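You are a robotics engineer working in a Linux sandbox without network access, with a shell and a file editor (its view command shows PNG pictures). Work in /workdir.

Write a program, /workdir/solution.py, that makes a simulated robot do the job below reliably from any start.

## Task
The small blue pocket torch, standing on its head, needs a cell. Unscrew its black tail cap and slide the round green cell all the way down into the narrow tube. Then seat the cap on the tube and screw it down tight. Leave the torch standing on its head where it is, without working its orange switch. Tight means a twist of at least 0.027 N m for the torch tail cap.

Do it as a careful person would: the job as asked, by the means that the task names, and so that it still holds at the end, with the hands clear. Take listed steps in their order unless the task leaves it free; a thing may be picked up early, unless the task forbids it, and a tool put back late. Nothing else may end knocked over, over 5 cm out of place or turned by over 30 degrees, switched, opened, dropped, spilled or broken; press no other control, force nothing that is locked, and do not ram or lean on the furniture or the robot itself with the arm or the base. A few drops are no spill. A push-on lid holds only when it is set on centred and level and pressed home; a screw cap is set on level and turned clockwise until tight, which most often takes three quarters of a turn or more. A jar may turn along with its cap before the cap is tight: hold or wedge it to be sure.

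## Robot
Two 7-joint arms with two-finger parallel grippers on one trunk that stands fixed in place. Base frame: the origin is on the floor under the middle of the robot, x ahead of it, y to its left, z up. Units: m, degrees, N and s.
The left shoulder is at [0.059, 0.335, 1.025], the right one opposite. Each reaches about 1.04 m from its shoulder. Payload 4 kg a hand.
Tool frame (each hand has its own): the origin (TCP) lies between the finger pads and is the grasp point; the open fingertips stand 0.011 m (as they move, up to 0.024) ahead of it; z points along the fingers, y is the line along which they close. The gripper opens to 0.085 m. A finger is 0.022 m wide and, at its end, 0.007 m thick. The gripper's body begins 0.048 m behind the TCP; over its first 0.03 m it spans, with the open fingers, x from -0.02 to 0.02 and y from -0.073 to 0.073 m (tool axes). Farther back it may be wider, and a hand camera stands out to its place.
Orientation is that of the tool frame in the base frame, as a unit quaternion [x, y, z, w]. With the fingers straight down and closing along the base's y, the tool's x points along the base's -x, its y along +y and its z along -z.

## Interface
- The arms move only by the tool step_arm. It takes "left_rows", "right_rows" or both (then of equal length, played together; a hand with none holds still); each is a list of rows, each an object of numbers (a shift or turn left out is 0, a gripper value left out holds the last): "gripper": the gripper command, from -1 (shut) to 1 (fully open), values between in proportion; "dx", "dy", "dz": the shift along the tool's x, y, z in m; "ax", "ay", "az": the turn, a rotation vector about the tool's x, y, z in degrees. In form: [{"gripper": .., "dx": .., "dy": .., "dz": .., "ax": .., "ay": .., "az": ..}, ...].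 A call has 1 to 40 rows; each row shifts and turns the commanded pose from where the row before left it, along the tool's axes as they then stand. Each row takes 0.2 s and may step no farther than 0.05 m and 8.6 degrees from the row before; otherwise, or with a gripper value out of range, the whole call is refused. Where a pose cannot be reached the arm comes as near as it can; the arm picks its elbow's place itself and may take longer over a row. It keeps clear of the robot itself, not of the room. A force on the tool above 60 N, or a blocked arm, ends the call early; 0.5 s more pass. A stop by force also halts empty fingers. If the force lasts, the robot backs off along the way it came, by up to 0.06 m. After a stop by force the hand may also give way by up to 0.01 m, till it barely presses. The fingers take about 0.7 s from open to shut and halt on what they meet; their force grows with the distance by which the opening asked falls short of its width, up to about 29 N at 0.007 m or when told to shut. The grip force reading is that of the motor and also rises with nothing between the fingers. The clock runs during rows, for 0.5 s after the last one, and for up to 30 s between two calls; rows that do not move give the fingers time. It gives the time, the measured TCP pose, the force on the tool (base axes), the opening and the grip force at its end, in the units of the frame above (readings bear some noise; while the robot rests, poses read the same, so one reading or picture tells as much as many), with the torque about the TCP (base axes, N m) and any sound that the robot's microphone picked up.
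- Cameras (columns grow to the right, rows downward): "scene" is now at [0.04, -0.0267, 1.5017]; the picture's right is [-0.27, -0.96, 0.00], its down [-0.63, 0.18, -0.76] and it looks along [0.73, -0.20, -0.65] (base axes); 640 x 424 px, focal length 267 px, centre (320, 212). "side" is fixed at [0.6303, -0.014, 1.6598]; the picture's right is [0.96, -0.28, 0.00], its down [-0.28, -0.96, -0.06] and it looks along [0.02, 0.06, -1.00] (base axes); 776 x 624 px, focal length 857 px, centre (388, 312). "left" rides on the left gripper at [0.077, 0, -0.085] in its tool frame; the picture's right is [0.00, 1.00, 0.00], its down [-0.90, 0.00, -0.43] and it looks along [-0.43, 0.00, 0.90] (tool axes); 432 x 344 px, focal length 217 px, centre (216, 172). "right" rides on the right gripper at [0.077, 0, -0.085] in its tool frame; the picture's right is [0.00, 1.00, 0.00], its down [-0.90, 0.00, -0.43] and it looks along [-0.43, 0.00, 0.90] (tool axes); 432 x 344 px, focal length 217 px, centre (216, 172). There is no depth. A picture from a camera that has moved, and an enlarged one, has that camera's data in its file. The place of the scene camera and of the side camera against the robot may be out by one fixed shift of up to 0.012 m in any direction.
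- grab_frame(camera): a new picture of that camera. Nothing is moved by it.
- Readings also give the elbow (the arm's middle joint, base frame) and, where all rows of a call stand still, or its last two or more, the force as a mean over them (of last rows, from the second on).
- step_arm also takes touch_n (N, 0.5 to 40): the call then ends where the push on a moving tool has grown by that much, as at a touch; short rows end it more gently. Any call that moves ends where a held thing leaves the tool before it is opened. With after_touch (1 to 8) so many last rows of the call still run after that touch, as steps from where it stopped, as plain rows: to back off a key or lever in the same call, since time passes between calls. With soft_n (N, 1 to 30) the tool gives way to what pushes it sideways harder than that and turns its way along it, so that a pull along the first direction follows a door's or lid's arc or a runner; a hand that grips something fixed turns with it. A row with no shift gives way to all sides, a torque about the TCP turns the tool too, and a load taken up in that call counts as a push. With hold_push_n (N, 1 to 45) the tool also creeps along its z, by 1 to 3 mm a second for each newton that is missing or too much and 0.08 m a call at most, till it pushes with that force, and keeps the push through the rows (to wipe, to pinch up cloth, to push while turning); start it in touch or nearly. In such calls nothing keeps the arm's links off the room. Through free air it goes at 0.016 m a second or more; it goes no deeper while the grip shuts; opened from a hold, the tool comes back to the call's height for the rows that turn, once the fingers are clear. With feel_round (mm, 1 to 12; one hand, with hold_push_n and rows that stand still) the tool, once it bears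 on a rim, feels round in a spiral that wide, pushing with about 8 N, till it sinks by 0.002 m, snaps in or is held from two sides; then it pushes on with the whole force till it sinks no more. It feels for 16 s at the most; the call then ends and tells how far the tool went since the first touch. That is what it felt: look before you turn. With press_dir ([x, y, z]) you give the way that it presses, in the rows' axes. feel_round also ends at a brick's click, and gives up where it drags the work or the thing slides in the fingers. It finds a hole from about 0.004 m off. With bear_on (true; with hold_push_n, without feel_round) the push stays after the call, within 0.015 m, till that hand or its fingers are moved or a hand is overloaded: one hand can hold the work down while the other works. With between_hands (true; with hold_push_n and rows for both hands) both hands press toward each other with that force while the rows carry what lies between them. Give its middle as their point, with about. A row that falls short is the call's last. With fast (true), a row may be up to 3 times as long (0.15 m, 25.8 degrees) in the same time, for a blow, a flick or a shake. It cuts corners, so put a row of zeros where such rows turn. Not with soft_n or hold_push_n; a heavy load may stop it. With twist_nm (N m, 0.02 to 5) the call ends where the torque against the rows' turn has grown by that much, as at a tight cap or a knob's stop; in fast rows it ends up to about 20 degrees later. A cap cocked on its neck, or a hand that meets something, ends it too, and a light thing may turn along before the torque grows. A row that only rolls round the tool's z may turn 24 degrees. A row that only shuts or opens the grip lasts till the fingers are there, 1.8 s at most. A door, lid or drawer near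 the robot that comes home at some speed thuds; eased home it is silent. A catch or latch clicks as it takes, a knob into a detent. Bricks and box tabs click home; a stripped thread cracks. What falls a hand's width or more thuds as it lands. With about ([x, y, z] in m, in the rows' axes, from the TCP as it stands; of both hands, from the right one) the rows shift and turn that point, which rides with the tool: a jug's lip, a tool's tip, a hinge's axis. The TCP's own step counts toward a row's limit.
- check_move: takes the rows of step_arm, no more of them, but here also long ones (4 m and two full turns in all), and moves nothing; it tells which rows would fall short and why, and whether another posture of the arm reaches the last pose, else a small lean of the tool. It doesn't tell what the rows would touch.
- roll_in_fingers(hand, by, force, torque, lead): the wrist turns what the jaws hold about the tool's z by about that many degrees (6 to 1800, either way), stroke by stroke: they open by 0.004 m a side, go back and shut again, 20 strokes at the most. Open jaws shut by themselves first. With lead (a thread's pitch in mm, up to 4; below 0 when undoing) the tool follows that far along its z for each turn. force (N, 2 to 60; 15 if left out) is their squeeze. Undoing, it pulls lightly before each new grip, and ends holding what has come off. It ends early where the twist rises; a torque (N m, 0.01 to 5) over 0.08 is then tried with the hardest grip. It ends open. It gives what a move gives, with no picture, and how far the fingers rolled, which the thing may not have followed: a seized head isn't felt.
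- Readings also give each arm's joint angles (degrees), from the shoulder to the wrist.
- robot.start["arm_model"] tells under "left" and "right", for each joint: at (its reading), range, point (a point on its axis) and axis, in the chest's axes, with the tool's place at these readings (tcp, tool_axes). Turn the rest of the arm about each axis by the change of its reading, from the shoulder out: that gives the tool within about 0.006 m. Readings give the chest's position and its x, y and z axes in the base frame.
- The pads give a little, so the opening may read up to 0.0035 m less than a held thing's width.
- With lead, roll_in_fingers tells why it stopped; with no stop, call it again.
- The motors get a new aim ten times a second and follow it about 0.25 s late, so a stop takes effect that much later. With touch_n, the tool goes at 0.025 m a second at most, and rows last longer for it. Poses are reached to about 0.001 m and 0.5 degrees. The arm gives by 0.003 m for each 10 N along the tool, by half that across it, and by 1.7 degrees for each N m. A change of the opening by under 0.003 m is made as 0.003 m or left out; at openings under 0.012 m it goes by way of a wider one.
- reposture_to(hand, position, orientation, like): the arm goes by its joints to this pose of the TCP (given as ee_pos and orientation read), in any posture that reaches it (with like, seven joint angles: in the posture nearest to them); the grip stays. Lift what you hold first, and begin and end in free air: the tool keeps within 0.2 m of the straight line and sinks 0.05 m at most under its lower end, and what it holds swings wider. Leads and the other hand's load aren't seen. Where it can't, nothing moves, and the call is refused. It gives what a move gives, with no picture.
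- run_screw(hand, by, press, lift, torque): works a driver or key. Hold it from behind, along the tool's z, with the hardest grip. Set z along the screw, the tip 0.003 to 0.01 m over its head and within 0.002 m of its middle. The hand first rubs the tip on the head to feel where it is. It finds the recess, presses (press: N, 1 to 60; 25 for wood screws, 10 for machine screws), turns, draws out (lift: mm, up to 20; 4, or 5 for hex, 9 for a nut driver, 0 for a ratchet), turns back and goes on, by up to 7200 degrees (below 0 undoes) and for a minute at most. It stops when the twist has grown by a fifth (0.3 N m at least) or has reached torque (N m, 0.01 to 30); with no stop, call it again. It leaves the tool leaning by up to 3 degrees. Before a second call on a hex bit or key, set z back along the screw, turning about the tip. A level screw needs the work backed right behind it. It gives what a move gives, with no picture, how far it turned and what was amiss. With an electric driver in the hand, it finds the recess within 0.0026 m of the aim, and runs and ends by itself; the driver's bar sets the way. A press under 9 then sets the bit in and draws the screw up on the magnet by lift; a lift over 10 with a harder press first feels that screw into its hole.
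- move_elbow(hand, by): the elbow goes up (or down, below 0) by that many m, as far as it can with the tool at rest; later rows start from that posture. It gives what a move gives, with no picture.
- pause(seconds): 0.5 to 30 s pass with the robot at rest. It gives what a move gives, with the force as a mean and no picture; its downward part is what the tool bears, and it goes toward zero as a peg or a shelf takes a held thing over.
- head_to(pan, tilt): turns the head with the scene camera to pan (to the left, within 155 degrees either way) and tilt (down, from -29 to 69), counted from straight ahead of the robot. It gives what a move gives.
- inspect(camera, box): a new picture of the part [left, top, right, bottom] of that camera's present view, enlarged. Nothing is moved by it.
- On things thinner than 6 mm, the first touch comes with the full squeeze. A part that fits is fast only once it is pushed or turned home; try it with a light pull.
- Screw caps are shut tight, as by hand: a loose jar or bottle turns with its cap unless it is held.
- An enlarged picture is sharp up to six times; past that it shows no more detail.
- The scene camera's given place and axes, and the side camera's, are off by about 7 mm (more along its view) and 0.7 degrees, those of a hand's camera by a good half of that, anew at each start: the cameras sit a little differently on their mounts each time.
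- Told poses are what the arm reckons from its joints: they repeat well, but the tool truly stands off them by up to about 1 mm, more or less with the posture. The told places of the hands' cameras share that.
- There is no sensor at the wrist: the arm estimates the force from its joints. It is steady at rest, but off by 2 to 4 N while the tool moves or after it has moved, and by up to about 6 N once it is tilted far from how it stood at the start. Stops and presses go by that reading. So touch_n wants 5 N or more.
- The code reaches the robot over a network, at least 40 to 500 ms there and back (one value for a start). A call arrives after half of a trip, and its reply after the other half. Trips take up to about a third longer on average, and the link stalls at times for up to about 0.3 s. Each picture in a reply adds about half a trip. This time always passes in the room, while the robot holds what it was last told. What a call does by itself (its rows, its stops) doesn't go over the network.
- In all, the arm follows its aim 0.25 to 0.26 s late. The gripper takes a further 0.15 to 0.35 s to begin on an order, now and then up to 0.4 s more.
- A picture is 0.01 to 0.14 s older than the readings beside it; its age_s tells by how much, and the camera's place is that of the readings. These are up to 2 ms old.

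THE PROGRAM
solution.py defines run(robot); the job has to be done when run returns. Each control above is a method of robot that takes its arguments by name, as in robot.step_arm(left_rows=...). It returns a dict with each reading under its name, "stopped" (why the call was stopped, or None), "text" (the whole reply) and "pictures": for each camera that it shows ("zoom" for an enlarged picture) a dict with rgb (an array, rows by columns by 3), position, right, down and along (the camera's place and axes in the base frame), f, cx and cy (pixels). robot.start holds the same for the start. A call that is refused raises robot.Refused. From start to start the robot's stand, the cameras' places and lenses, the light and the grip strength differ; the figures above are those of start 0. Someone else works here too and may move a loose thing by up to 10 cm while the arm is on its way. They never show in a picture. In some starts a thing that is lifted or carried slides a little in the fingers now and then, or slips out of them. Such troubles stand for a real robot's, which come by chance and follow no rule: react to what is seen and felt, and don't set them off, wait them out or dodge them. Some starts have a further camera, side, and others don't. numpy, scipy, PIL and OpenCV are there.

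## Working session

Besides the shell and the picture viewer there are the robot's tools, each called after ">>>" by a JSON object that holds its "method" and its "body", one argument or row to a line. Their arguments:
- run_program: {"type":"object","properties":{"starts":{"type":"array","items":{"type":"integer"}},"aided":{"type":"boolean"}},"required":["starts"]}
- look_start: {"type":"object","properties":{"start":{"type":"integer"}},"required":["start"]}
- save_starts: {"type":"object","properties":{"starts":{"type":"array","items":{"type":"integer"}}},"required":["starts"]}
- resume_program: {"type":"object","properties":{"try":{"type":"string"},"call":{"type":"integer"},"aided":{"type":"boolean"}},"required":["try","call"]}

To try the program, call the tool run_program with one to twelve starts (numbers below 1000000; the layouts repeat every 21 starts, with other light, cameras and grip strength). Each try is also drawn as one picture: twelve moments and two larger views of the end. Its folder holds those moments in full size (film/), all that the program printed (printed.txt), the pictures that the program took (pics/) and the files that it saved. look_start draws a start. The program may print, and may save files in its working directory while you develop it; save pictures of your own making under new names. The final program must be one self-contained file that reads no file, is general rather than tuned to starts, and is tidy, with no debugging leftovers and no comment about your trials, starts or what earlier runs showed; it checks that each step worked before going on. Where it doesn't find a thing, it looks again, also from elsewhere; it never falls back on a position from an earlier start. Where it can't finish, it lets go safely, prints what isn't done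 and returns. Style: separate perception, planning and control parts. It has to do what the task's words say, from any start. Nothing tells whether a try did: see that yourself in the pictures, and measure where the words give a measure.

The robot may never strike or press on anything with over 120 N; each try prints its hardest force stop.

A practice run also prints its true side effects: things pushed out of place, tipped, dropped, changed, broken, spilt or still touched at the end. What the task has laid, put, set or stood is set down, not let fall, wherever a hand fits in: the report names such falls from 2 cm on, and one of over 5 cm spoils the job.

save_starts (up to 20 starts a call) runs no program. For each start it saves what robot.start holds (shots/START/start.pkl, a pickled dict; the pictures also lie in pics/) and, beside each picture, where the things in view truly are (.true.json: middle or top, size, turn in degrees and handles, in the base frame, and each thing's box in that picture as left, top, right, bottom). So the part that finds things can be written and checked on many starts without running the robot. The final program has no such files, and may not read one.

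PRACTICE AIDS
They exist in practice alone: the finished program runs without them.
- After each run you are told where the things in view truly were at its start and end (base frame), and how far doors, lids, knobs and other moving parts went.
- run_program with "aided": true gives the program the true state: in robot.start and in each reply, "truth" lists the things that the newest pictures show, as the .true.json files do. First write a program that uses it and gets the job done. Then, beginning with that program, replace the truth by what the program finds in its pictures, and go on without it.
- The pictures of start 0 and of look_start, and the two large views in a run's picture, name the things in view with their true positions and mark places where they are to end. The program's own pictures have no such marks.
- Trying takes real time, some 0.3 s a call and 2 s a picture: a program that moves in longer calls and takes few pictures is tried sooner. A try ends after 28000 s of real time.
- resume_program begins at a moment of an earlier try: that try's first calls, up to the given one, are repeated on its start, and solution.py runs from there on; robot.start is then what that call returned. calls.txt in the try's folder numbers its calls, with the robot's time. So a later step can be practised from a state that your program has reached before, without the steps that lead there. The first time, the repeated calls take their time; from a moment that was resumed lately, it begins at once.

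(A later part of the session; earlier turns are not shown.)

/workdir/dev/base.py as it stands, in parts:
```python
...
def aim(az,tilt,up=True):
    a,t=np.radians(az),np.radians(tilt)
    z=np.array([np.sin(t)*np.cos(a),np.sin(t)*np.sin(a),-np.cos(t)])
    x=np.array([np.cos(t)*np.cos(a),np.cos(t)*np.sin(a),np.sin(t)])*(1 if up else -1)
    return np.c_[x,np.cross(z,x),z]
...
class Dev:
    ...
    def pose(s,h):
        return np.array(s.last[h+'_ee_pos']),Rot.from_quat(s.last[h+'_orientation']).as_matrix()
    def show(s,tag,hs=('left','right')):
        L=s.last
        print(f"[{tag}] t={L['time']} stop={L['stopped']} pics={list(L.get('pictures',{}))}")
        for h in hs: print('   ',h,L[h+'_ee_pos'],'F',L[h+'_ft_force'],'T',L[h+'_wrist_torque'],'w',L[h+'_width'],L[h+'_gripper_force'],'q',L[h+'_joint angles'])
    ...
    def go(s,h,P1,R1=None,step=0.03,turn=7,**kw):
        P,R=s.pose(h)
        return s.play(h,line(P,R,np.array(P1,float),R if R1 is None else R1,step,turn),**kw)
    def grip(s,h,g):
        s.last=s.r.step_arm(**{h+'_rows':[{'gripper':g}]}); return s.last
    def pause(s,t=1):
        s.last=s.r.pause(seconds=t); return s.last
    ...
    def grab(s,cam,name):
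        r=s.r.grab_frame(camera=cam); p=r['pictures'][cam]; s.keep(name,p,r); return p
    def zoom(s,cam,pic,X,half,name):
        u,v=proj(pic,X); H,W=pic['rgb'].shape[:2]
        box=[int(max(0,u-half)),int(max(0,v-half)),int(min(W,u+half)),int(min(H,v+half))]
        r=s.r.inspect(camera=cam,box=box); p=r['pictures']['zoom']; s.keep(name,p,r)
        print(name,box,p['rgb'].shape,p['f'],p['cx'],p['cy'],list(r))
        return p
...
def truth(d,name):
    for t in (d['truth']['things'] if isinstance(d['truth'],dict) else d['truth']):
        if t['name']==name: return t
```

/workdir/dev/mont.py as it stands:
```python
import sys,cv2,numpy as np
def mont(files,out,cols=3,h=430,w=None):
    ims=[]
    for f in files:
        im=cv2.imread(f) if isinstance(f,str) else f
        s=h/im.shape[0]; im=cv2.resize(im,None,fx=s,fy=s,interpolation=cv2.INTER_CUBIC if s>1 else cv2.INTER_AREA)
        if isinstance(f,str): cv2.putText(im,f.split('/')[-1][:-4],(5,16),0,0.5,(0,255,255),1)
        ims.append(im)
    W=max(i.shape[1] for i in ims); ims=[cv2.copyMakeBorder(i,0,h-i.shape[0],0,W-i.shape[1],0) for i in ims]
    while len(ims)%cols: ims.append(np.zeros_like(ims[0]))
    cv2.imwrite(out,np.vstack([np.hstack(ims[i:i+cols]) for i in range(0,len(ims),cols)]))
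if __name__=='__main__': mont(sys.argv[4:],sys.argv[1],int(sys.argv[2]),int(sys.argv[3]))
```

View /workdir/viz/m.png

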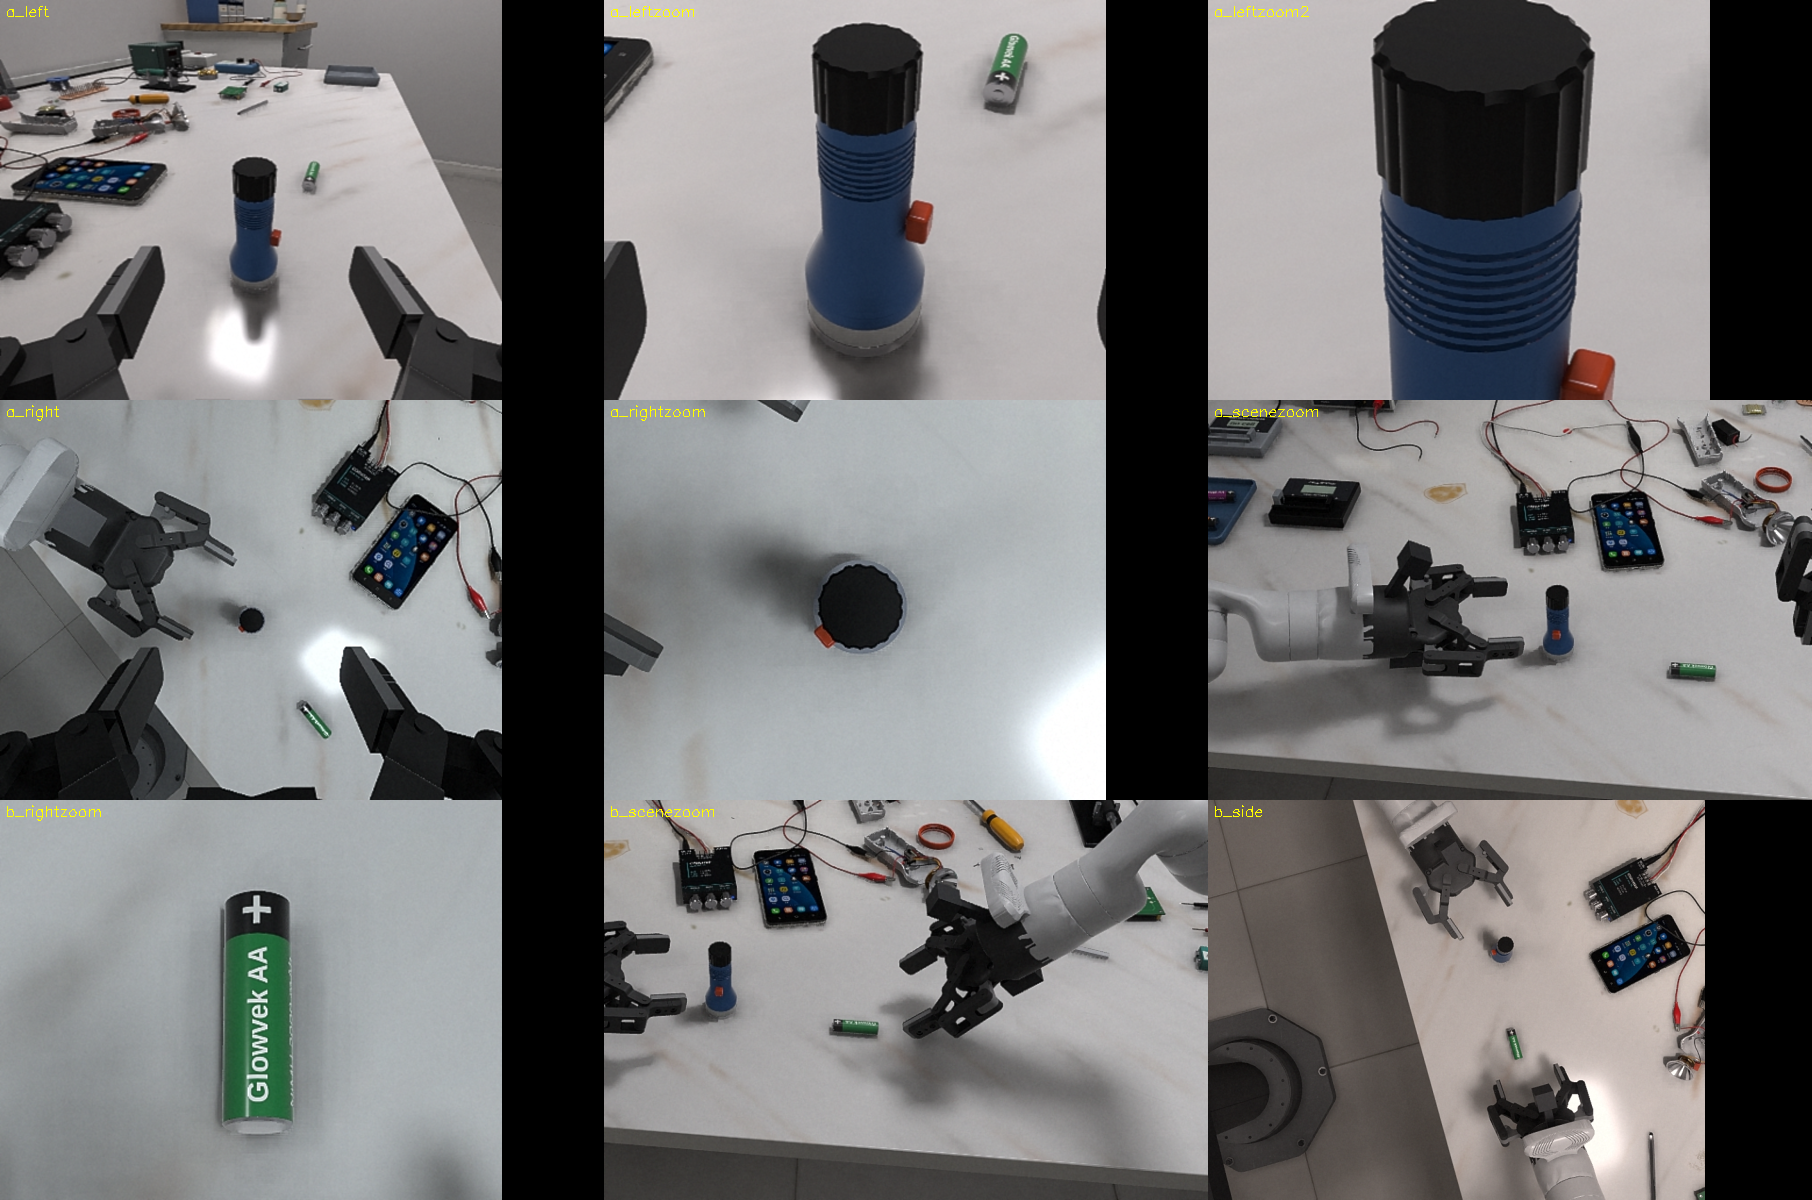

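```bash
cd /workdir; cat >> dev/base.py <<'E'
Z=np.array([0,0,1.])
def tr(D,names=('pocket torch','torch tail cap')):
    out=[]
    for n in names:
        t=truth(D.last,n)
        out.append(f"{n}: {t['centre']} yaw {t.get('yaw')} tilt {t.get('tilt')}" if t else n+': -')
    print('    TRUE',' | '.join(out))
def opening(w): return float(np.clip(w/0.085*2-1,-1,1))
def cap_pose(axis_xy,zlow,az,tilt,inset=0.004):
    R=aim(az,tilt); corner=R@np.array([-0.011,0,0.0235]); fw=np.array([np.cos(np.radians(az)),np.sin(np.radians(az)),0])
    return np.array([axis_xy[0],axis_xy[1],zlow])-inset*fw-corner,R
def turn(D,h,A,deg,lead=0,per=6,extra={},**kw):
    P,R=D.pose(h); n=int(np.ceil(abs(deg)/per)); a=R.T@Z*deg/n; d=R.T@Z*lead*deg/360/n
    rows=[dict(dx=d[0],dy=d[1],dz=d[2],ax=a[0],ay=a[1],az=a[2],**extra) for _ in range(n)]
    rows=[{k:float(v) for k,v in r.items()} for r in rows]
    D.last=D.r.step_arm(**{h+'_rows':rows},about=[float(v) for v in R.T@(np.array(A)-P)],**kw)
    P1,R1=D.pose(h); print('   turned',np.degrees(Rot.from_matrix(R1@R.T).as_rotvec()),'axis pt moved mm',1000*(P1+R1@R.T@(np.array(A)-P)-A))
E
cat > dev/e2.py <<'E'
def run(robot):
    D=Dev(robot)
    T=np.array(truth(robot.start,'pocket torch')['centre'])
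    R=aim(-70,80); G=np.array([T[0],T[1],0.8205])-0.010*R[:,2]
    D.go('left',G-0.10*R[:,2]+[0,0,0.12],R)
    D.go('left',G-0.06*R[:,2],R)
    D.go('left',G,R,step=0.015,grip=opening(0.05)); D.go('left',G,R); D.show('at',['left'])
    p=D.grab('left','a_left')
    D.grip('left',opening(0.034)); D.show('34',['left']); D.grip('left',-1); D.show('held',['left']); tr(D)
    p=D.grab('left','b_left'); D.zoom('left',p,[T[0],T[1],0.83],70,'b_leftzoom')
    P,R=cap_pose(T,0.838,10,30)
    D.go('right',P+[0,0,0.08],R,grip=opening(0.04)); D.go('right',P+[0,0,0.02],R); D.go('right',P,R,step=0.01); D.go('right',P,R); D.show('at cap')
    p=D.grab('right','c_right'); D.zoom('right',p,[T[0],T[1],0.85],50,'c_rightzoom')
    D.grip('right',-1); D.show('gripped'); tr(D)
    p=D.grab('left','c_left'); D.zoom('left',p,[T[0],T[1],0.84],70,'c_leftzoom')
    A=np.array([T[0],T[1],0.844])
    for i in range(7):
        turn(D,'right',A,10,per=5); D.show('turn'); tr(D)
    print(D.last['text'])
    p=D.grab('left','d_left'); D.zoom('left',p,[T[0],T[1],0.84],70,'d_leftzoom'); p=D.grab('scene','d_scene'); D.zoom('scene',p,A,50,'d_scenezoom')
    D.pause(1); tr(D)
E
cat dev/base.py dev/e2.py > solution.py
```

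```text
(no output)
```

>>> {"method": "run_program", "body": {
  "starts": [0],
  "aided": true
}}

```text
start 0: the program ran to its end; ended at 33 s after 30 calls; force stops 0; side effects: pocket torch is still touched; pocket torch/cap is still touched; picture: runs/004_start0/film.png
truly, at the start (base frame, m): pocket torch middle [0.73, 0.1, 0.798], turned -90.0 degrees; rechargeable cell middle [0.71, -0.05, 0.767], turned 90.0 degrees; pocket torch tube top [0.73, 0.1, 0.79], turned -90.0 degrees; torch tail cap middle [0.73, 0.1, 0.844], turned -90.0 degrees; pocket torch switch middle [0.715, 0.1, 0.802], slid to -0.0 (shut 0.0, open 0.006)
truly, at the end (base frame, m): pocket torch middle [0.729, 0.099, 0.798], turned -90.0 degrees; rechargeable cell middle [0.71, -0.05, 0.767], turned 90.0 degrees; pocket torch tube top [0.729, 0.099, 0.79], turned -90.0 degrees; torch tail cap middle [0.729, 0.099, 0.845], turned -20.0 degrees; pocket torch switch middle [0.714, 0.099, 0.802], slid to -0.0 (shut 0.0, open 0.006); treble knob middle [0.899, 0.152, 0.771], turned to 50.0 degrees (shut -135.0, open 135.0); bass knob middle [0.904, 0.133, 0.771], turned to -0.0 degrees (shut -135.0, open 135.0); volume knob middle [0.908, 0.114, 0.771], turned to 70.0 degrees (shut 0.0, open 270.0); amplifier middle [0.957, 0.145, 0.77], turned 102.0 degrees; phone middle [0.951, 0.036, 0.764], turned -78.0 degrees; amplifier power plug middle [1.013, 0.181, 0.77], turned 102.0 degrees; red clip jaw middle [0.98, -0.079, 0.767], turned to -0.0 degrees (shut 0.0, open 14.0); red clip middle [0.979, -0.079, 0.764], turned 164.0 degrees; black test lead middle [1.05, 0.054, 0.765]; red torch lead middle [1.0, -0.106, 0.775]; torch reflector middle [0.961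, -0.157, 0.777], turned -58.0 degrees
truly, parts that move: pocket torch switch slides from 0 (shut) to 6 (open) mm: -0 at the start, -0 to -0 on the way, -0 at the end; treble knob turns from -135 (shut) to 135 (open) degrees: 50 at the start, 50 to 50 on the way, 50 at the end; bass knob turns from -135 (shut) to 135 (open) degrees: -0 at the start, -0 to -0 on the way, -0 at the end; volume knob turns from 0 (shut) to 270 (open) degrees: 70 at the start, 70 to 70 on the way, 70 at the end; cell tester sliding contact slides from 0 (shut) to 12 (open) mm: 0 at the start, 0 to 0 on the way, 0 at the end; red clip jaw turns from 0 (shut) to 14 (open) degrees: -0 at the start, -0 to -0 on the way, -0 at the end; small black clip jaw turns from 0 (shut) to 14 (open) degrees: -0 at the start, -0 to -0 on the way, -0 at the end
0947, 0.8648] F [-0.3, 2.0, 3.4] T [-0.35, 0.01, -0.07] w 0.0248 29.1 q [20.0, 60.7, -17.5, 50.0, -1.6, 45.4, 35.0]
    TRUE pocket torch: [0.729, 0.099, 0.798] yaw -90.0 tilt 0 | torch tail cap: [0.729, 0.099, 0.845] yaw -40.0 tilt 0
   turned [0.0257 0.0045 9.9732] axis pt moved mm [ 0.0253 -0.1475  0.0023]
[turn] t=28.8 stop=None pics=[]
    left [0.7254, 0.1091, 0.8229] F [-2.1, -1.4, 1.3] T [0.16, -0.29, 0.15] w 0.0241 28.8 q [-24.3, 79.8, -34.5, 74.7, -68.9, 50.8, 145.3]
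    right [0.7274, 0.094, 0.8648] F [0.7, 1.9, 3.1] T [-0.3, 0.04, 0.01] w 0.0248 29.6 q [17.6, 64.3, -22.2, 43.0, -1.4, 53.0, 46.3]
    TRUE pocket torch: [0.729, 0.099, 0.798] yaw -90.0 tilt 0 | torch tail cap: [0.729, 0.099, 0.845] yaw -30.0 tilt 0
   turned [ 0.0696 -0.0443  9.9805] axis pt moved mm [-0.0654  0.2864  0.1091]
[turn] t=29.8 stop=None pics=[]
    left [0.7256, 0.109, 0.8229] F [-2.6, -1.7, 1.2] T [0.18, -0.29, 0.2] w 0.0241 29.2 q [-24.3, 79.9, -34.5, 74.7, -68.9, 50.8, 145.3]
    right [0.7284, 0.0939, 0.8649] F [-1.4, 2.3, 3.9] T [-0.52, -0.13, -0.15] w 0.0248 28.6 q [17.0, 69.0, -25.4, 32.6, -1.1, 63.1, 56.7]
    TRUE pocket torch: [0.729, 0.099, 0.798] yaw -90.0 tilt 0 | torch tail cap: [0.729, 0.099, 0.845] yaw -20.0 tilt 0
time: 29.8
left_ee_pos: [0.7256, 0.109, 0.8229]
left_orientation: [0.627, -0.438, 0.528, 0.371]
left_ft_force: [-2.6, -1.7, 1.2]
left_wrist_torque: [0.18, -0.29, 0.2]
left_width: 0.0241
left_gripper_force: 29.2
left_joint angles: [-24.3, 79.9, -34.5, 74.7, -68.9, 50.8, 145.3]
left_elbow: [0.434, 0.506, 1.1031]
right_ee_pos: [0.7284, 0.0939, 0.8649]
right_orientation: [0.743, 0.618, 0.197, -0.166]
right_ft_force: [-1.4, 2.3, 3.9]
right_wrist_torque: [-0.52, -0.13, -0.15]
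right_width: 0.0248
right_gripper_force: 28.6
right_joint angles: [17.0, 69.0, -25.4, 32.6, -1.1, 63.1, 56.7]
right_elbow: [0.4358, -0.221, 1.1779]
right joints allow a turn about the tool's z of: [240.0, -130.0]
chest position: [-0.0001, -0.0001, 1.0249]
chest axes: [[1.0, 0.0, 0.0001], [0.0, 1.0, 0.0], [-0.0001, 0.0, 1.0]]
head pan, tilt: [-15.6, 40.9]
d_leftzoom [144, 128, 284, 268] (344, 432, 3) 533.2 220.9 108.1 ['stopped', 'text', '2.46 times; it has an f, cx and cy of its own', 'truth', 'pictures']
d_scenezoom [179, 186, 279, 286] (424, 640, 3) 1132.3 705.8 110.2 ['stopped', 'text', '4.24 times; it has an f, cx and cy of its own', 'truth', 'pictures']
    TRUE pocket torch: [0.729, 0.099, 0.798] yaw -90.0 tilt 0 | torch tail cap: [0.729, 0.099, 0.845] yaw -20.0 tilt 0
```

```bash
cd /workdir/runs/004_start0; cut -c1-170 printed.txt | head -66; python3 ../../dev/mont.py ../../viz/m.png 3 400 b_left.png b_leftzoom.png c_right.png c_rightzoom.png c_left.png c_leftzoom.png d_left.png d_leftzoom.png d_scenezoom.png
```

```text
   err mm [-0.7494  0.2042 -0.5013] deg [ 0.1562 -0.1142  0.1018]
   err mm [-0.1223 -0.9792 -0.0554] deg [ 0.042  -0.1242 -0.0088]
   err mm [ 0.4682  0.2458 -0.1365] deg [ 0.1346  0.008  -0.0007]
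   err mm [0.1682 0.5458 0.9635] deg [-0.4475  0.0213  0.0178]
[at] t=8.4 stop=None pics=[]
    left [0.7268, 0.1098, 0.8232] F [-1.6, -0.3, -0.1] T [0.1, -0.2, 0.25] w 0.0504 0.1 q [-24.2, 79.9, -34.5, 74.4, -68.9, 51.0, 145.1]
[34] t=9.8 stop=None pics=[]
    left [0.7258, 0.1094, 0.8228] F [-1.9, 0.2, -0.4] T [-0.04, -0.33, 0.17] w 0.0343 0.1 q [-24.3, 79.9, -34.5, 74.6, -68.9, 50.9, 145.2]
[held] t=11.0 stop=None pics=[]
    left [0.7258, 0.1093, 0.8229] F [-2.2, -0.1, 0.3] T [0.06, -0.37, 0.25] w 0.0241 28.8 q [-24.3, 79.9, -34.5, 74.6, -68.9, 50.9, 145.3]
    TRUE pocket torch: [0.729, 0.099, 0.798] yaw -90.0 tilt 0 | torch tail cap: [0.73, 0.1, 0.844] yaw -90.0 tilt 0
b_leftzoom [145, 141, 285, 281] (344, 432, 3) 533.2 218.5 76.2 ['stopped', 'text', '2.46 times; it has an f, cx and cy of its own', 'truth', 'pictures']
   err mm [-0.3708  0.8807  0.8484] deg [-0.1051  0.2168  0.0708]
   err mm [ 0.8292 -1.0193 -1.0516] deg [ 0.0489 -0.2737  0.1094]
   err mm [0.0292 0.3807 0.3484] deg [ 0.0193 -0.2763  0.2197]
   err mm [0.2292 0.0807 0.3484] deg [ 0.1528  0.2395 -0.451 ]
[at cap] t=20.3 stop=None pics=[]
    left [0.7257, 0.1094, 0.8229] F [-2.3, -0.1, 0.7] T [0.04, -0.37, 0.24] w 0.0241 28.5 q [-24.3, 79.9, -34.5, 74.6, -68.9, 50.9, 145.3]
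    right [0.7241, 0.099, 0.8642] F [-2.0, 0.2, 0.8] T [-0.13, -0.22, -0.07] w 0.0399 0.1 q [45.0, 58.7, 18.2, 53.2, -2.2, 42.6, -28.2]
c_rightzoom [165, 172, 265, 272] (344, 432, 3) 746.5 219.4 0.0 ['stopped', 'text', '3.44 times; it has an f, cx and cy of its own', 'truth', 'pictures']
[gripped] t=22.1 stop=None pics=[]
    left [0.7258, 0.1095, 0.8229] F [-2.0, 0.3, 0.9] T [0.07, -0.36, 0.21] w 0.0241 29.1 q [-24.3, 79.9, -34.5, 74.6, -68.9, 50.9, 145.3]
    right [0.724, 0.0989, 0.8644] F [-1.9, -0.2, 0.9] T [-0.24, -0.22, -0.09] w 0.0248 28.7 q [45.0, 58.7, 18.2, 53.2, -2.2, 42.7, -28.2]
    TRUE pocket torch: [0.729, 0.1, 0.798] yaw -90.0 tilt 0 | torch tail cap: [0.729, 0.1, 0.844] yaw -90.0 tilt 0
c_leftzoom [145, 127, 285, 267] (344, 432, 3) 533.2 218.5 110.6 ['stopped', 'text', '2.46 times; it has an f, cx and cy of its own', 'truth', 'pictures']
   turned [ 0.0553 -0.1153 10.1741] axis pt moved mm [0.0504 0.1658 0.3134]
[turn] t=23.6 stop=None pics=[]
    left [0.7257, 0.1096, 0.8229] F [-2.2, 0.4, 0.8] T [0.09, -0.39, 0.27] w 0.0241 28.6 q [-24.3, 79.9, -34.6, 74.7, -69.0, 50.8, 145.5]
    right [0.7243, 0.098, 0.8647] F [-0.6, 0.5, 1.1] T [-0.18, 0.07, -0.05] w 0.0248 29.3 q [40.4, 56.7, 11.3, 56.9, -2.1, 38.0, -15.6]
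    TRUE pocket torch: [0.729, 0.1, 0.798] yaw -90.0 tilt 0 | torch tail cap: [0.729, 0.1, 0.844] yaw -80.0 tilt 0
   turned [-0.0664 -0.0084  9.8287] axis pt moved mm [-0.32    0.12    0.0979]
[turn] t=24.6 stop=None pics=[]
    left [0.7257, 0.1097, 0.8229] F [-2.0, 0.1, 0.8] T [0.09, -0.34, 0.23] w 0.0241 29.2 q [-24.3, 79.9, -34.5, 74.7, -68.9, 50.9, 145.3]
    right [0.7244, 0.0972, 0.8648] F [-0.9, 0.6, 0.0] T [-0.2, -0.07, -0.09] w 0.0248 29.6 q [34.9, 55.9, 3.8, 58.1, -2.0, 36.3, -2.9]
    TRUE pocket torch: [0.729, 0.1, 0.798] yaw -90.0 tilt 0 | torch tail cap: [0.729, 0.1, 0.844] yaw -70.0 tilt 0
   turned [ 0.0086 -0.0573  9.7896] axis pt moved mm [ 0.0628 -0.1837  0.0058]
[turn] t=25.7 stop=None pics=[]
    left [0.7256, 0.1094, 0.8229] F [-2.4, 0.1, 0.7] T [0.04, -0.34, 0.24] w 0.0241 28.3 q [-24.3, 79.9, -34.5, 74.6, -68.9, 50.9, 145.3]
    right [0.725, 0.0961, 0.8648] F [-1.0, 0.7, 0.8] T [-0.23, -0.1, -0.11] w 0.0248 29.0 q [29.2, 56.3, -4.0, 57.6, -2.0, 36.7, 10.0]
    TRUE pocket torch: [0.729, 0.1, 0.798] yaw -90.0 tilt 0 | torch tail cap: [0.729, 0.1, 0.845] yaw -61.0 tilt 0
   turned [ 0.0641  0.0322 10.2857] axis pt moved mm [-0.1904  0.2522 -0.1977]
[turn] t=26.7 stop=None pics=[]
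    left [0.7256, 0.1094, 0.8229] F [-1.8, -0.5, 1.6] T [0.24, -0.22, 0.26] w 0.0241 28.8 q [-24.3, 79.9, -34.5, 74.7, -68.9, 50.9, 145.4]
    right [0.7256, 0.0955, 0.8646] F [-0.5, 0.3, 2.5] T [-0.21, -0.02, -0.17] w 0.0248 28.7 q [23.8, 57.9, -11.5, 55.0, -1.9, 39.6, 23.1]
    TRUE pocket torch: [0.729, 0.1, 0.798] yaw -90.0 tilt 0 | torch tail cap: [0.729, 0.1, 0.845] yaw -50.0 tilt 0
   turned [-0.1798  0.1236  9.9729] axis pt moved mm [-0.0844 -0.1742  0.1763]
[turn] t=27.7 stop=None pics=[]
    left [0.7255, 0.1092, 0.8229] F [-2.1, -1.1, 1.5] T [0.27, -0.29, 0.18] w 0.0241 28.7 q [-24.3, 79.9, -34.5, 74.7, -68.9, 50.9, 145.3]
    right [0.7264, 0.0947, 0.8648] F [-0.3, 2.0, 3.4] T [-0.35, 0.01, -0.07] w 0.0248 29.1 q [20.0, 60.7, -17.5, 50.0, -1.6, 45.4, 35.0]
    TRUE pocket torch: [0.729, 0.099, 0.798] yaw -90.0 tilt 0 | torch tail cap: [0.729, 0.099, 0.845] yaw -40.0 tilt 0
   turned [0.0257 0.0045 9.9732] axis pt moved mm [ 0.0253 -0.1475  0.0023]
[turn] t=28.8 stop=None pics=[]
    left [0.7254, 0.1091, 0.8229] F [-2.1, -1.4, 1.3] T [0.16, -0.29, 0.15] w 0.0241 28.8 q [-24.3, 79.8, -34.5, 74.7, -68.9, 50.8, 145.3]
    right [0.7274, 0.094, 0.8648] F [0.7, 1.9, 3.1] T [-0.3, 0.04, 0.01] w 0.0248 29.6 q [17.6, 64.3, -22.2, 43.0, -1.4, 53.0, 46.3]
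    TRUE pocket torch: [0.729, 0.099, 0.798] yaw -90.0 tilt 0 | torch tail cap: [0.729, 0.099, 0.845] yaw -30.0 tilt 0
   turned [ 0.0696 -0.0443  9.9805] axis pt moved mm [-0.0654  0.2864  0.1091]
[turn] t=29.8 stop=None pics=[]
    left [0.7256, 0.109, 0.8229] F [-2.6, -1.7, 1.2] T [0.18, -0.29, 0.2] w 0.0241 29.2 q [-24.3, 79.9, -34.5, 74.7, -68.9, 50.8, 145.3]
    right [0.7284, 0.0939, 0.8649] F [-1.4, 2.3, 3.9] T [-0.52, -0.13, -0.15] w 0.0248 28.6 q [17.0, 69.0, -25.4, 32.6, -1.1, 63.1, 56.7]
    TRUE pocket torch: [0.729, 0.099, 0.798] yaw -90.0 tilt 0 | torch tail cap: [0.729, 0.099, 0.845] yaw -20.0 tilt 0
time: 29.8
left_ee_pos: [0.7256, 0.109, 0.8229]
left_orientation: [0.627, -0.438, 0.528, 0.371]
left_ft_force: [-2.6, -1.7, 1.2]
left_wrist_torque: [0.18, -0.29, 0.2]
left_width: 0.0241
```

View /workdir/viz/m.png

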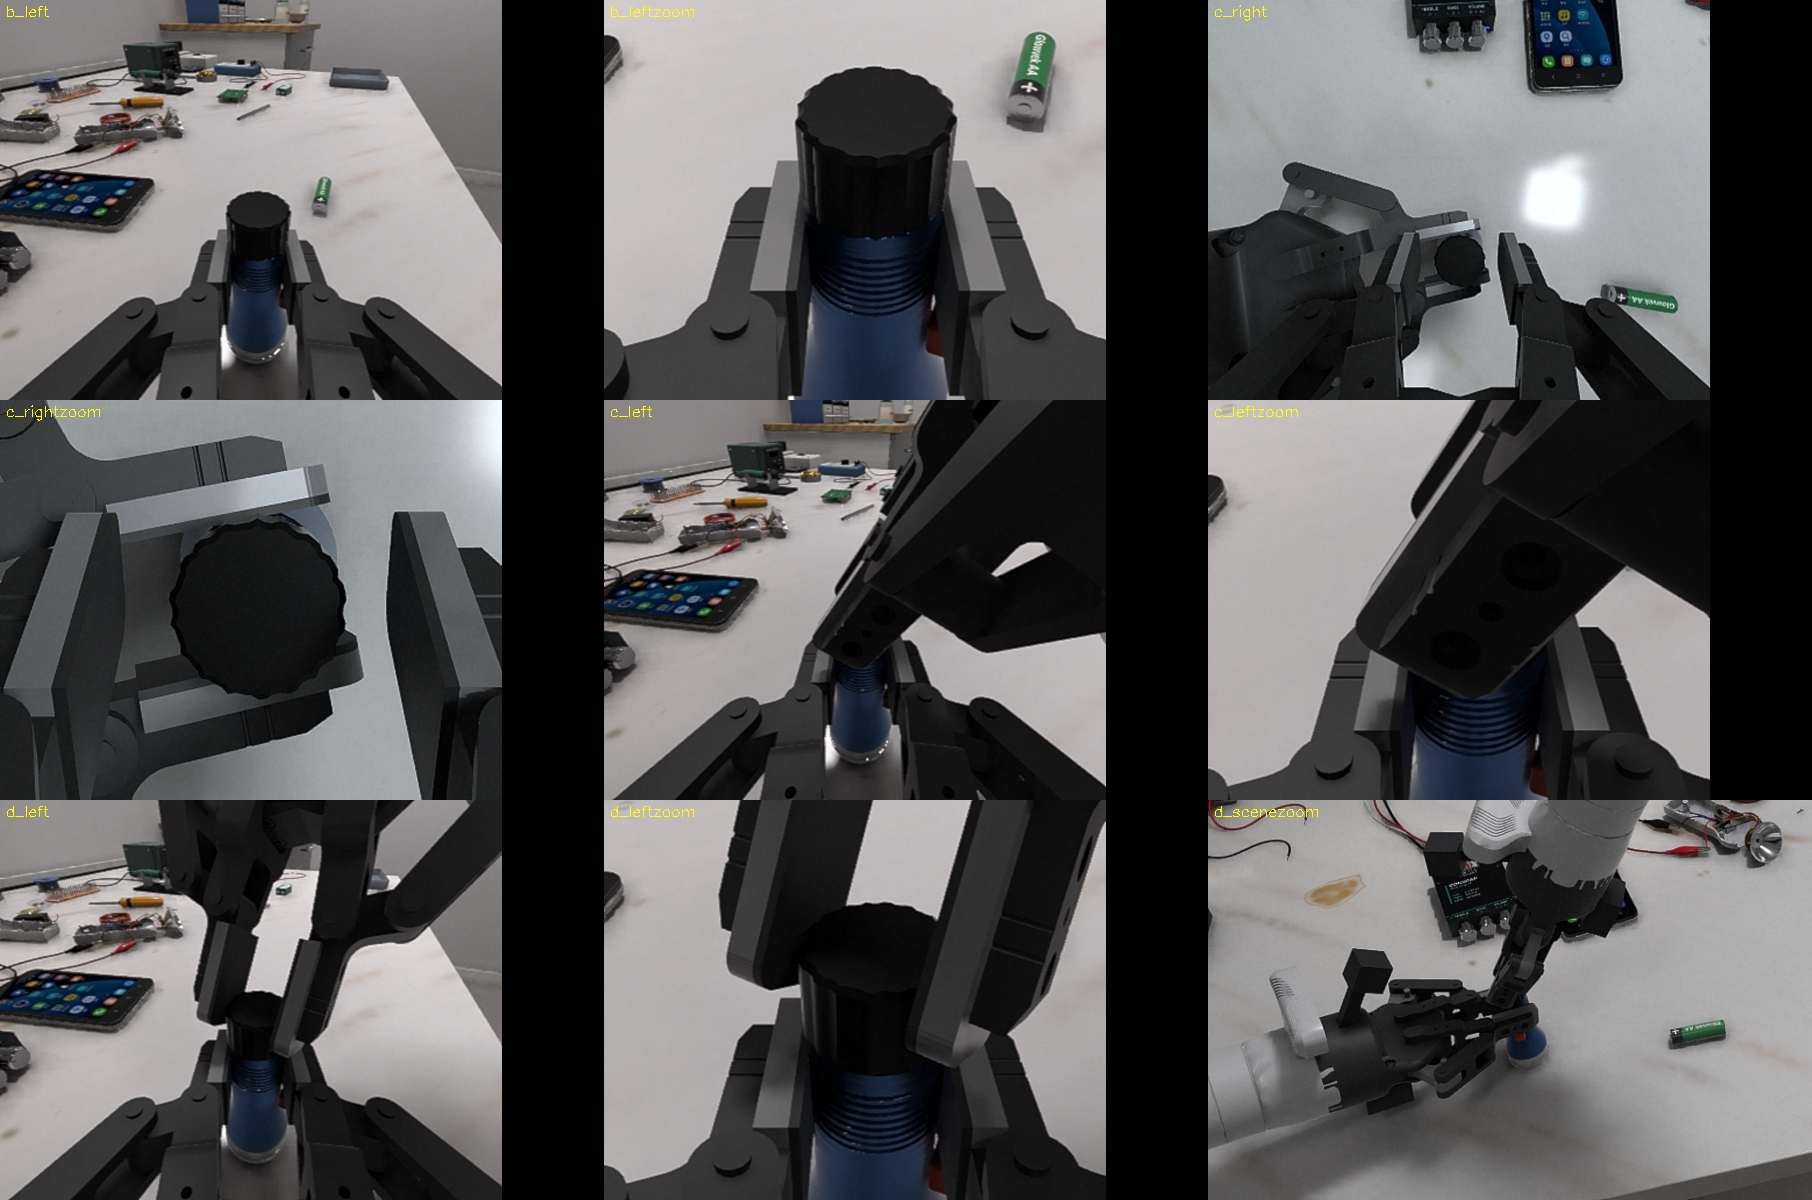

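```bash
cd /workdir; cat runs/004_start0/calls.txt | tail -16; cat > dev/e3.py <<'E'
def brief(D,tag):
    L=D.last; c=truth(L,'torch tail cap'); t=truth(L,'pocket torch')
    print(f"[{tag}] t={L['time']} {L['stopped']} R {L['right_ee_pos']} F {L['right_ft_force']} Tz {L['right_wrist_torque'][2]} w {L['right_width']} | L {L['left_ee_pos']} F {L['left_ft_force']} | cap {c and (c['centre'],c['yaw'],c['tilt'])} torch {t and (t['centre'],t['yaw'])}", [k for k in L if 'sound' in k or 'hear' in k])
def run(robot):
    D=Dev(robot); A=np.array([0.7293,0.0997,0.845])
    for k in range(12):
        P,R=D.pose('right'); D.go('right',P+[0,0,0.003]); D.pause(0.6); brief(D,f'pull{k}')
        c=truth(D.last,'torch tail cap'); t=truth(D.last,'pocket torch')
        if abs(D.last['right_ft_force'][2])<2.0 and k>1: 
            D.go('right',P+[0,0,0.006]); D.pause(0.6); brief(D,f'pull more{k}')
            if abs(D.last['right_ft_force'][2])<2.5: break
        D.go('right',P)
        D.grip('right',opening(0.034)); turn(D,'right',A,-70,per=8); brief(D,'back')
        D.grip('right',-1); brief(D,'shut'); turn(D,'right',A,70,lead=0.002,per=7); brief(D,'turned')
    P,R=D.pose('right'); D.go('right',P+[0,0,0.03],step=0.005,touch_n=8); brief(D,'lift')
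    p=D.grab('left','d_left'); D.zoom('left',p,A,70,'d_leftzoom')
    p=D.grab('right','d_right'); 
    D.pause(1); brief(D,'end')
E
cat dev/base.py dev/e3.py > solution.py
```

```text
15 20.6 s inspect
16 22.1 s step_arm
17 22.3 s grab_frame
18 22.5 s inspect
19 23.6 s step_arm
20 24.6 s step_arm
21 25.7 s step_arm
22 26.7 s step_arm
23 27.7 s step_arm
24 28.8 s step_arm
25 29.8 s step_arm
26 30.0 s grab_frame
27 30.2 s inspect
28 30.4 s grab_frame
29 30.8 s inspect
30 32.5 s pause
```

>>> {"method": "resume_program", "body": {
  "try": "004_start0",
  "call": 30,
  "aided": true
}}

```text
start 0: the program ran to its end; ended at 94 s after 44 calls; force stops 0; side effects: pocket torch is still touched; pocket torch/cap is still touched; picture: runs/005_start0/film.png
truly, at the start (base frame, m): pocket torch middle [0.73, 0.1, 0.798], turned -90.0 degrees; rechargeable cell middle [0.71, -0.05, 0.767], turned 90.0 degrees; pocket torch tube top [0.73, 0.1, 0.79], turned -90.0 degrees; torch tail cap middle [0.73, 0.1, 0.844], turned -90.0 degrees; pocket torch switch middle [0.715, 0.1, 0.802], slid to -0.0 (shut 0.0, open 0.006)
truly, at the end (base frame, m): pocket torch middle [0.729, 0.1, 0.798], turned -90.0 degrees; rechargeable cell middle [0.71, -0.05, 0.767], turned 90.0 degrees; pocket torch tube top [0.729, 0.1, 0.79], turned -90.0 degrees; pocket torch switch middle [0.714, 0.1, 0.802], slid to -0.0 (shut 0.0, open 0.006); torch tail cap middle [0.729, 0.1, 0.882], turned -32.0 degrees; treble knob middle [0.899, 0.152, 0.771], turned to 50.0 degrees (shut -135.0, open 135.0); bass knob middle [0.904, 0.133, 0.771], turned to -0.0 degrees (shut -135.0, open 135.0); volume knob middle [0.908, 0.114, 0.771], turned to 70.0 degrees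 (shut 0.0, open 270.0); amplifier middle [0.957, 0.145, 0.77], turned 102.0 degrees; phone middle [0.951, 0.036, 0.764], turned -78.0 degrees; amplifier power plug middle [1.013, 0.181, 0.77], turned 102.0 degrees; red clip jaw middle [0.98, -0.079, 0.767], turned to -0.0 degrees (shut 0.0, open 14.0); red clip middle [0.979, -0.079, 0.764], turned 164.0 degrees; black test lead middle [1.05, 0.054, 0.765]; red torch lead middle [1.0, -0.106, 0.775]; small black clip jaw middle [1.035, -0.057, 0.767], turned to -0.0 degrees (shut 0.0, open 14.0)
truly, parts that move: pocket torch switch slides from 0 (shut) to 6 (open) mm: -0 at the start, -0 to -0 on the way, -0 at the end; treble knob turns from -135 (shut) to 135 (open) degrees: 50 at the start, 50 to 50 on the way, 50 at the end; bass knob turns from -135 (shut) to 135 (open) degrees: -0 at the start, -0 to -0 on the way, -0 at the end; volume knob turns from 0 (shut) to 270 (open) degrees: 70 at the start, 70 to 70 on the way, 70 at the end; cell tester sliding contact slides from 0 (shut) to 12 (open) mm: 0 at the start, 0 to 0 on the way, 0 at the end; red clip jaw turns from 0 (shut) to 14 (open) degrees: -0 at the start, -0 to -0 on the way, -0 at the end; small black clip jaw turns from 0 (shut) to 14 (open) degrees: -0 at the start, -0 to -0 on the way, -0 at the end
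-0.0929  0.0189  0.3879]
[turned] t=74.7 None R [0.7283, 0.0935, 0.8716] F [0.5, 1.2, 1.2] Tz 0.0 w 0.0252 | L [0.7258, 0.1093, 0.8229] F [-3.2, -1.8, 2.2] | cap ([0.729, 0.1, 0.846], -102.0, 0) torch ([0.729, 0.1, 0.798], -90.0) []
   err mm [ 0.  -0.1 -2.5] deg [-0.2458  0.1213 -0.0555]
[pull4] t=76.8 None R [0.7286, 0.0938, 0.8729] F [0.2, 1.0, -3.4] Tz 0.0 w 0.0252 | L [0.726, 0.1095, 0.8241] F [-3.0, -1.7, 4.5] | cap ([0.729, 0.1, 0.847], -102.0, 0) torch ([0.729, 0.099, 0.799], -90.0) []
   err mm [0.3 0.4 0.7] deg [0.0819 0.0302 0.1782]
   turned [  0.0766   0.3555 -69.8491] axis pt moved mm [ 0.2719  0.9566 -0.8204]
[back] t=81.5 None R [0.7229, 0.099, 0.8727] F [-2.3, 0.7, 1.0] Tz -0.15 w 0.0336 | L [0.726, 0.1095, 0.8231] F [-1.7, -1.8, 2.6] | cap ([0.729, 0.1, 0.846], -102.0, 0) torch ([0.729, 0.1, 0.798], -90.0) []
[shut] t=82.9 None R [0.7229, 0.0989, 0.8727] F [-2.1, 0.3, 1.6] Tz -0.19 w 0.0252 | L [0.726, 0.1096, 0.8231] F [-2.0, -1.7, 2.6] | cap ([0.729, 0.1, 0.846], -102.0, 0) torch ([0.729, 0.1, 0.798], -90.0) []
   turned [-0.1544 -0.3434 70.1228] axis pt moved mm [-0.0085 -0.3771  0.2165]
[turned] t=85.5 None R [0.7277, 0.093, 0.8729] F [-0.5, 0.3, 1.0] Tz 0.0 w 0.0252 | L [0.7258, 0.1095, 0.823] F [-2.9, -2.3, 2.1] | cap ([0.729, 0.099, 0.846], -31.0, 0) torch ([0.729, 0.099, 0.798], -90.0) []
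   err mm [-0.7 -0.2 -0.2] deg [-0.0711  0.0852  0.0186]
[pull5] t=87.7 None R [0.727, 0.0928, 0.8758] F [-1.3, 0.6, -0.8] Tz -0.04 w 0.0252 | L [0.7259, 0.1095, 0.8229] F [-1.3, -1.6, 1.6] | cap ([0.728, 0.099, 0.849], -32.0, 0) torch ([0.729, 0.1, 0.798], -90.0) []
   err mm [ 0.3  0.9 -0.3] deg [-0.0896  0.1071 -0.0525]
[pull more5] t=89.7 None R [0.7281, 0.0938, 0.8789] F [-1.1, 1.4, -0.3] Tz 0.03 w 0.0252 | L [0.7259, 0.1094, 0.8229] F [-1.3, -1.6, 1.7] | cap ([0.729, 0.1, 0.853], -32.0, 0) torch ([0.729, 0.1, 0.798], -90.0) []
   err mm [ 0.  -0.4  0.2] deg [-0.1037 -0.049  -0.093 ]
[lift] t=91.8 None R [0.7281, 0.0934, 0.9091] F [0.1, 1.0, -0.3] Tz -0.05 w 0.0252 | L [0.7259, 0.1094, 0.8229] F [-1.3, -1.8, 1.6] | cap ([0.729, 0.1, 0.882], -32.0, 0) torch ([0.729, 0.1, 0.798], -90.0) []
d_leftzoom [147, 119, 287, 259] (344, 432, 3) 533.2 213.5 130.2 ['stopped', 'text', '2.46 times; it has an f, cx and cy of its own', 'truth', 'pictures']
[end] t=94.0 None R [0.7279, 0.0935, 0.909] F [0.1, 1.1, -0.4] Tz -0.07 w 0.0252 | L [0.7259, 0.1094, 0.8229] F [-1.3, -1.7, 1.6] | cap ([0.729, 0.1, 0.882], -32.0, 0) torch ([0.729, 0.1, 0.798], -90.0) []
```

```bash
cd /workdir/runs/005_start0; cut -c1-230 printed.txt | head -42; python3 ../../dev/mont.py ../../viz/m.png 3 450 d_left.png d_leftzoom.png d_right.png
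```

```text
   err mm [-0.1  0.  -2.8] deg [-0.2376 -0.0148 -0.1819]
[pull0] t=34.6 None R [0.7284, 0.0941, 0.8654] F [-0.8, 2.1, -1.6] Tz -0.14 w 0.0248 | L [0.7259, 0.1093, 0.8235] F [-2.0, -1.7, 3.0] | cap ([0.729, 0.099, 0.845], -20.0, 0) torch ([0.729, 0.099, 0.799], -90.0) []
   err mm [-0.1 -0.1  0.7] deg [0. 0. 0.]
   turned [ -0.1778  -0.0626 -69.8133] axis pt moved mm [ 0.2489  0.1833 -0.3091]
[back] t=39.2 None R [0.7236, 0.0985, 0.8664] F [-0.8, 0.2, 1.1] Tz -0.02 w 0.0339 | L [0.7257, 0.1094, 0.823] F [-0.6, -1.1, 1.9] | cap ([0.729, 0.1, 0.845], -20.0, 0) torch ([0.729, 0.099, 0.798], -90.0) []
[shut] t=40.5 None R [0.7234, 0.0988, 0.8662] F [-0.8, 0.2, 1.1] Tz 0.0 w 0.0248 | L [0.7257, 0.1093, 0.823] F [-0.8, -1.4, 2.0] | cap ([0.729, 0.099, 0.845], -21.0, 0) torch ([0.729, 0.099, 0.798], -90.0) []
   turned [ 0.0194 -0.0195 69.889 ] axis pt moved mm [-0.0148  0.0591  0.4027]
[turned] t=43.2 None R [0.7281, 0.0939, 0.8666] F [-0.4, 1.3, 0.6] Tz -0.18 w 0.0248 | L [0.7258, 0.1095, 0.823] F [-2.6, -2.2, 0.4] | cap ([0.729, 0.1, 0.845], 49.0, 0) torch ([0.729, 0.1, 0.798], -90.0) []
   err mm [-0.3 -0.8 -2. ] deg [-0.0708  0.0852  0.0188]
[pull1] t=45.3 None R [0.7283, 0.0935, 0.8683] F [0.4, 1.6, -3.8] Tz -0.11 w 0.0248 | L [0.7259, 0.109, 0.8247] F [-2.7, -1.8, 3.1] | cap ([0.729, 0.099, 0.847], 49.0, 0) torch ([0.729, 0.099, 0.8], -90.0) []
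   err mm [0.4 0.1 0. ] deg [0.0851 0.0708 0.0227]
   turned [  0.2615   0.0997 -69.9429] axis pt moved mm [ 0.2135 -1.4963  0.3105]
[back] t=49.9 None R [0.7235, 0.0973, 0.8681] F [-0.4, -0.1, -0.3] Tz -0.06 w 0.0336 | L [0.7259, 0.1094, 0.8231] F [-1.1, -1.4, 1.0] | cap ([0.729, 0.1, 0.845], 49.0, 0) torch ([0.729, 0.1, 0.798], -90.0) []
[shut] t=51.1 None R [0.723, 0.0984, 0.8674] F [-1.0, 0.4, 0.8] Tz 0.02 w 0.0248 | L [0.7258, 0.1092, 0.823] F [-1.3, -1.6, 1.1] | cap ([0.729, 0.099, 0.845], 49.0, 0) torch ([0.729, 0.099, 0.798], -90.0) []
   turned [-0.1781  0.2487 70.0683] axis pt moved mm [0.1883 0.4598 0.4686]
[turned] t=53.7 None R [0.7286, 0.0939, 0.8679] F [-0.2, 0.7, 0.1] Tz -0.06 w 0.0248 | L [0.726, 0.1097, 0.823] F [-1.1, -1.1, 1.0] | cap ([0.729, 0.1, 0.846], 119.0, 0) torch ([0.729, 0.1, 0.798], -90.0) []
   err mm [-0.1 -0.6 -2.3] deg [-0.0899  0.1074 -0.052 ]
[pull2] t=55.8 None R [0.7286, 0.0937, 0.8692] F [-0.3, 0.7, -3.4] Tz -0.07 w 0.0248 | L [0.7261, 0.1092, 0.824] F [-0.8, -0.7, 3.5] | cap ([0.729, 0.1, 0.847], 119.0, 0) torch ([0.729, 0.099, 0.799], -90.0) []
   err mm [0.1 0.1 0.7] deg [0. 0. 0.]
   turned [  0.0886   0.3264 -70.0352] axis pt moved mm [ 0.4844  0.4305 -0.4147]
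[back] t=60.5 None R [0.7239, 0.0986, 0.8694] F [1.2, 0.0, 0.7] Tz 0.06 w 0.0336 | L [0.7259, 0.1095, 0.823] F [-0.5, -1.4, 1.8] | cap ([0.729, 0.1, 0.845], 119.0, 0) torch ([0.729, 0.1, 0.798], -90.0) []
[shut] t=61.7 None R [0.7237, 0.0987, 0.8694] F [1.0, 0.0, 1.1] Tz 0.03 w 0.0252 | L [0.7259, 0.1094, 0.823] F [-0.7, -1.4, 1.7] | cap ([0.729, 0.099, 0.845], 119.0, 0) torch ([0.729, 0.099, 0.798], -90.0) []
   turned [ 0.0736 -0.1756 69.8806] axis pt moved mm [ 0.128  -0.2334  0.3165]
[turned] t=64.3 None R [0.7284, 0.0938, 0.8697] F [0.4, 1.7, 1.2] Tz -0.02 w 0.0252 | L [0.7258, 0.1093, 0.8229] F [-2.1, -2.3, 1.8] | cap ([0.729, 0.099, 0.846], -171.0, 0) torch ([0.729, 0.099, 0.798], -90.0) []
   err mm [ 0.  -0.1 -2.7] deg [-0.1751  0.0365 -0.074 ]
[pull3] t=66.4 None R [0.7284, 0.0941, 0.8708] F [0.8, 1.7, -3.3] Tz 0.01 w 0.0252 | L [0.7259, 0.1094, 0.8239] F [-1.8, -2.3, 4.0] | cap ([0.729, 0.099, 0.847], -172.0, 0) torch ([0.729, 0.099, 0.799], -90.0) []
   err mm [0.  0.  0.7] deg [ 0.0708 -0.0853 -0.0189]
   turned [ -0.0118  -0.0467 -70.0695] axis pt moved mm [ 0.2552 -0.8826 -0.5976]
[back] t=70.9 None R [0.7235, 0.0976, 0.871] F [-3.0, 1.3, 0.8] Tz 0.11 w 0.0336 | L [0.7259, 0.1092, 0.8229] F [-1.4, -2.0, 1.2] | cap ([0.729, 0.1, 0.846], -172.0, 0) torch ([0.729, 0.1, 0.798], -90.0) []
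[shut] t=72.1 None R [0.7231, 0.0984, 0.8712] F [-2.9, 1.6, 1.3] Tz 0.09 w 0.0252 | L [0.7258, 0.1091, 0.823] F [-1.7, -2.1, 1.2] | cap ([0.729, 0.099, 0.846], -172.0, 0) torch ([0.729, 0.099, 0.798], -90.0) []
   turned [-0.1411  0.0204 70.1781] axis pt moved mm [-0.0929  0.0189  0.3879]
[turned] t=74.7 None R [0.7283, 0.0935, 0.8716] F [0.5, 1.2, 1.2] Tz 0.0 w 0.0252 | L [0.7258, 0.1093, 0.8229] F [-3.2, -1.8, 2.2] | cap ([0.729, 0.1, 0.846], -102.0, 0) torch ([0.729, 0.1, 0.798], -90.0) []
   err mm [ 0.  -0.1 -2.5] deg [-0.2458  0.1213 -0.0555]
[pull4] t=76.8 None R [0.7286, 0.0938, 0.8729] F [0.2, 1.0, -3.4] Tz 0.0 w 0.0252 | L [0.726, 0.1095, 0.8241] F [-3.0, -1.7, 4.5] | cap ([0.729, 0.1, 0.847], -102.0, 0) torch ([0.729, 0.099, 0.799], -90.0) []
   err mm [0.3 0.4 0.7] deg [0.0819 0.0302 0.1782]
   turned [  0.0766   0.3555 -69.8491] axis pt moved mm [ 0.2719  0.9566 -0.8204]
[back] t=81.5 None R [0.7229, 0.099, 0.8727] F [-2.3, 0.7, 1.0] Tz -0.15 w 0.0336 | L [0.726, 0.1095, 0.8231] F [-1.7, -1.8, 2.6] | cap ([0.729, 0.1, 0.846], -102.0, 0) torch ([0.729, 0.1, 0.798], -90.0) []
[shut] t=82.9 None R [0.7229, 0.0989, 0.8727] F [-2.1, 0.3, 1.6] Tz -0.19 w 0.0252 | L [0.726, 0.1096, 0.8231] F [-2.0, -1.7, 2.6] | cap ([0.729, 0.1, 0.846], -102.0, 0) torch ([0.729, 0.1, 0.798], -90.0) []
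   turned [-0.1544 -0.3434 70.1228] axis pt moved mm [-0.0085 -0.3771  0.2165]
[turned] t=85.5 None R [0.7277, 0.093, 0.8729] F [-0.5, 0.3, 1.0] Tz 0.0 w 0.0252 | L [0.7258, 0.1095, 0.823] F [-2.9, -2.3, 2.1] | cap ([0.729, 0.099, 0.846], -31.0, 0) torch ([0.729, 0.099, 0.798], -90.0) []
   err mm [-0.7 -0.2 -0.2] deg [-0.0711  0.0852  0.0186]
[pull5] t=87.7 None R [0.727, 0.0928, 0.8758] F [-1.3, 0.6, -0.8] Tz -0.04 w 0.0252 | L [0.7259, 0.1095, 0.8229] F [-1.3, -1.6, 1.6] | cap ([0.728, 0.099, 0.849], -32.0, 0) torch ([0.729, 0.1, 0.798], -90.0) []
```

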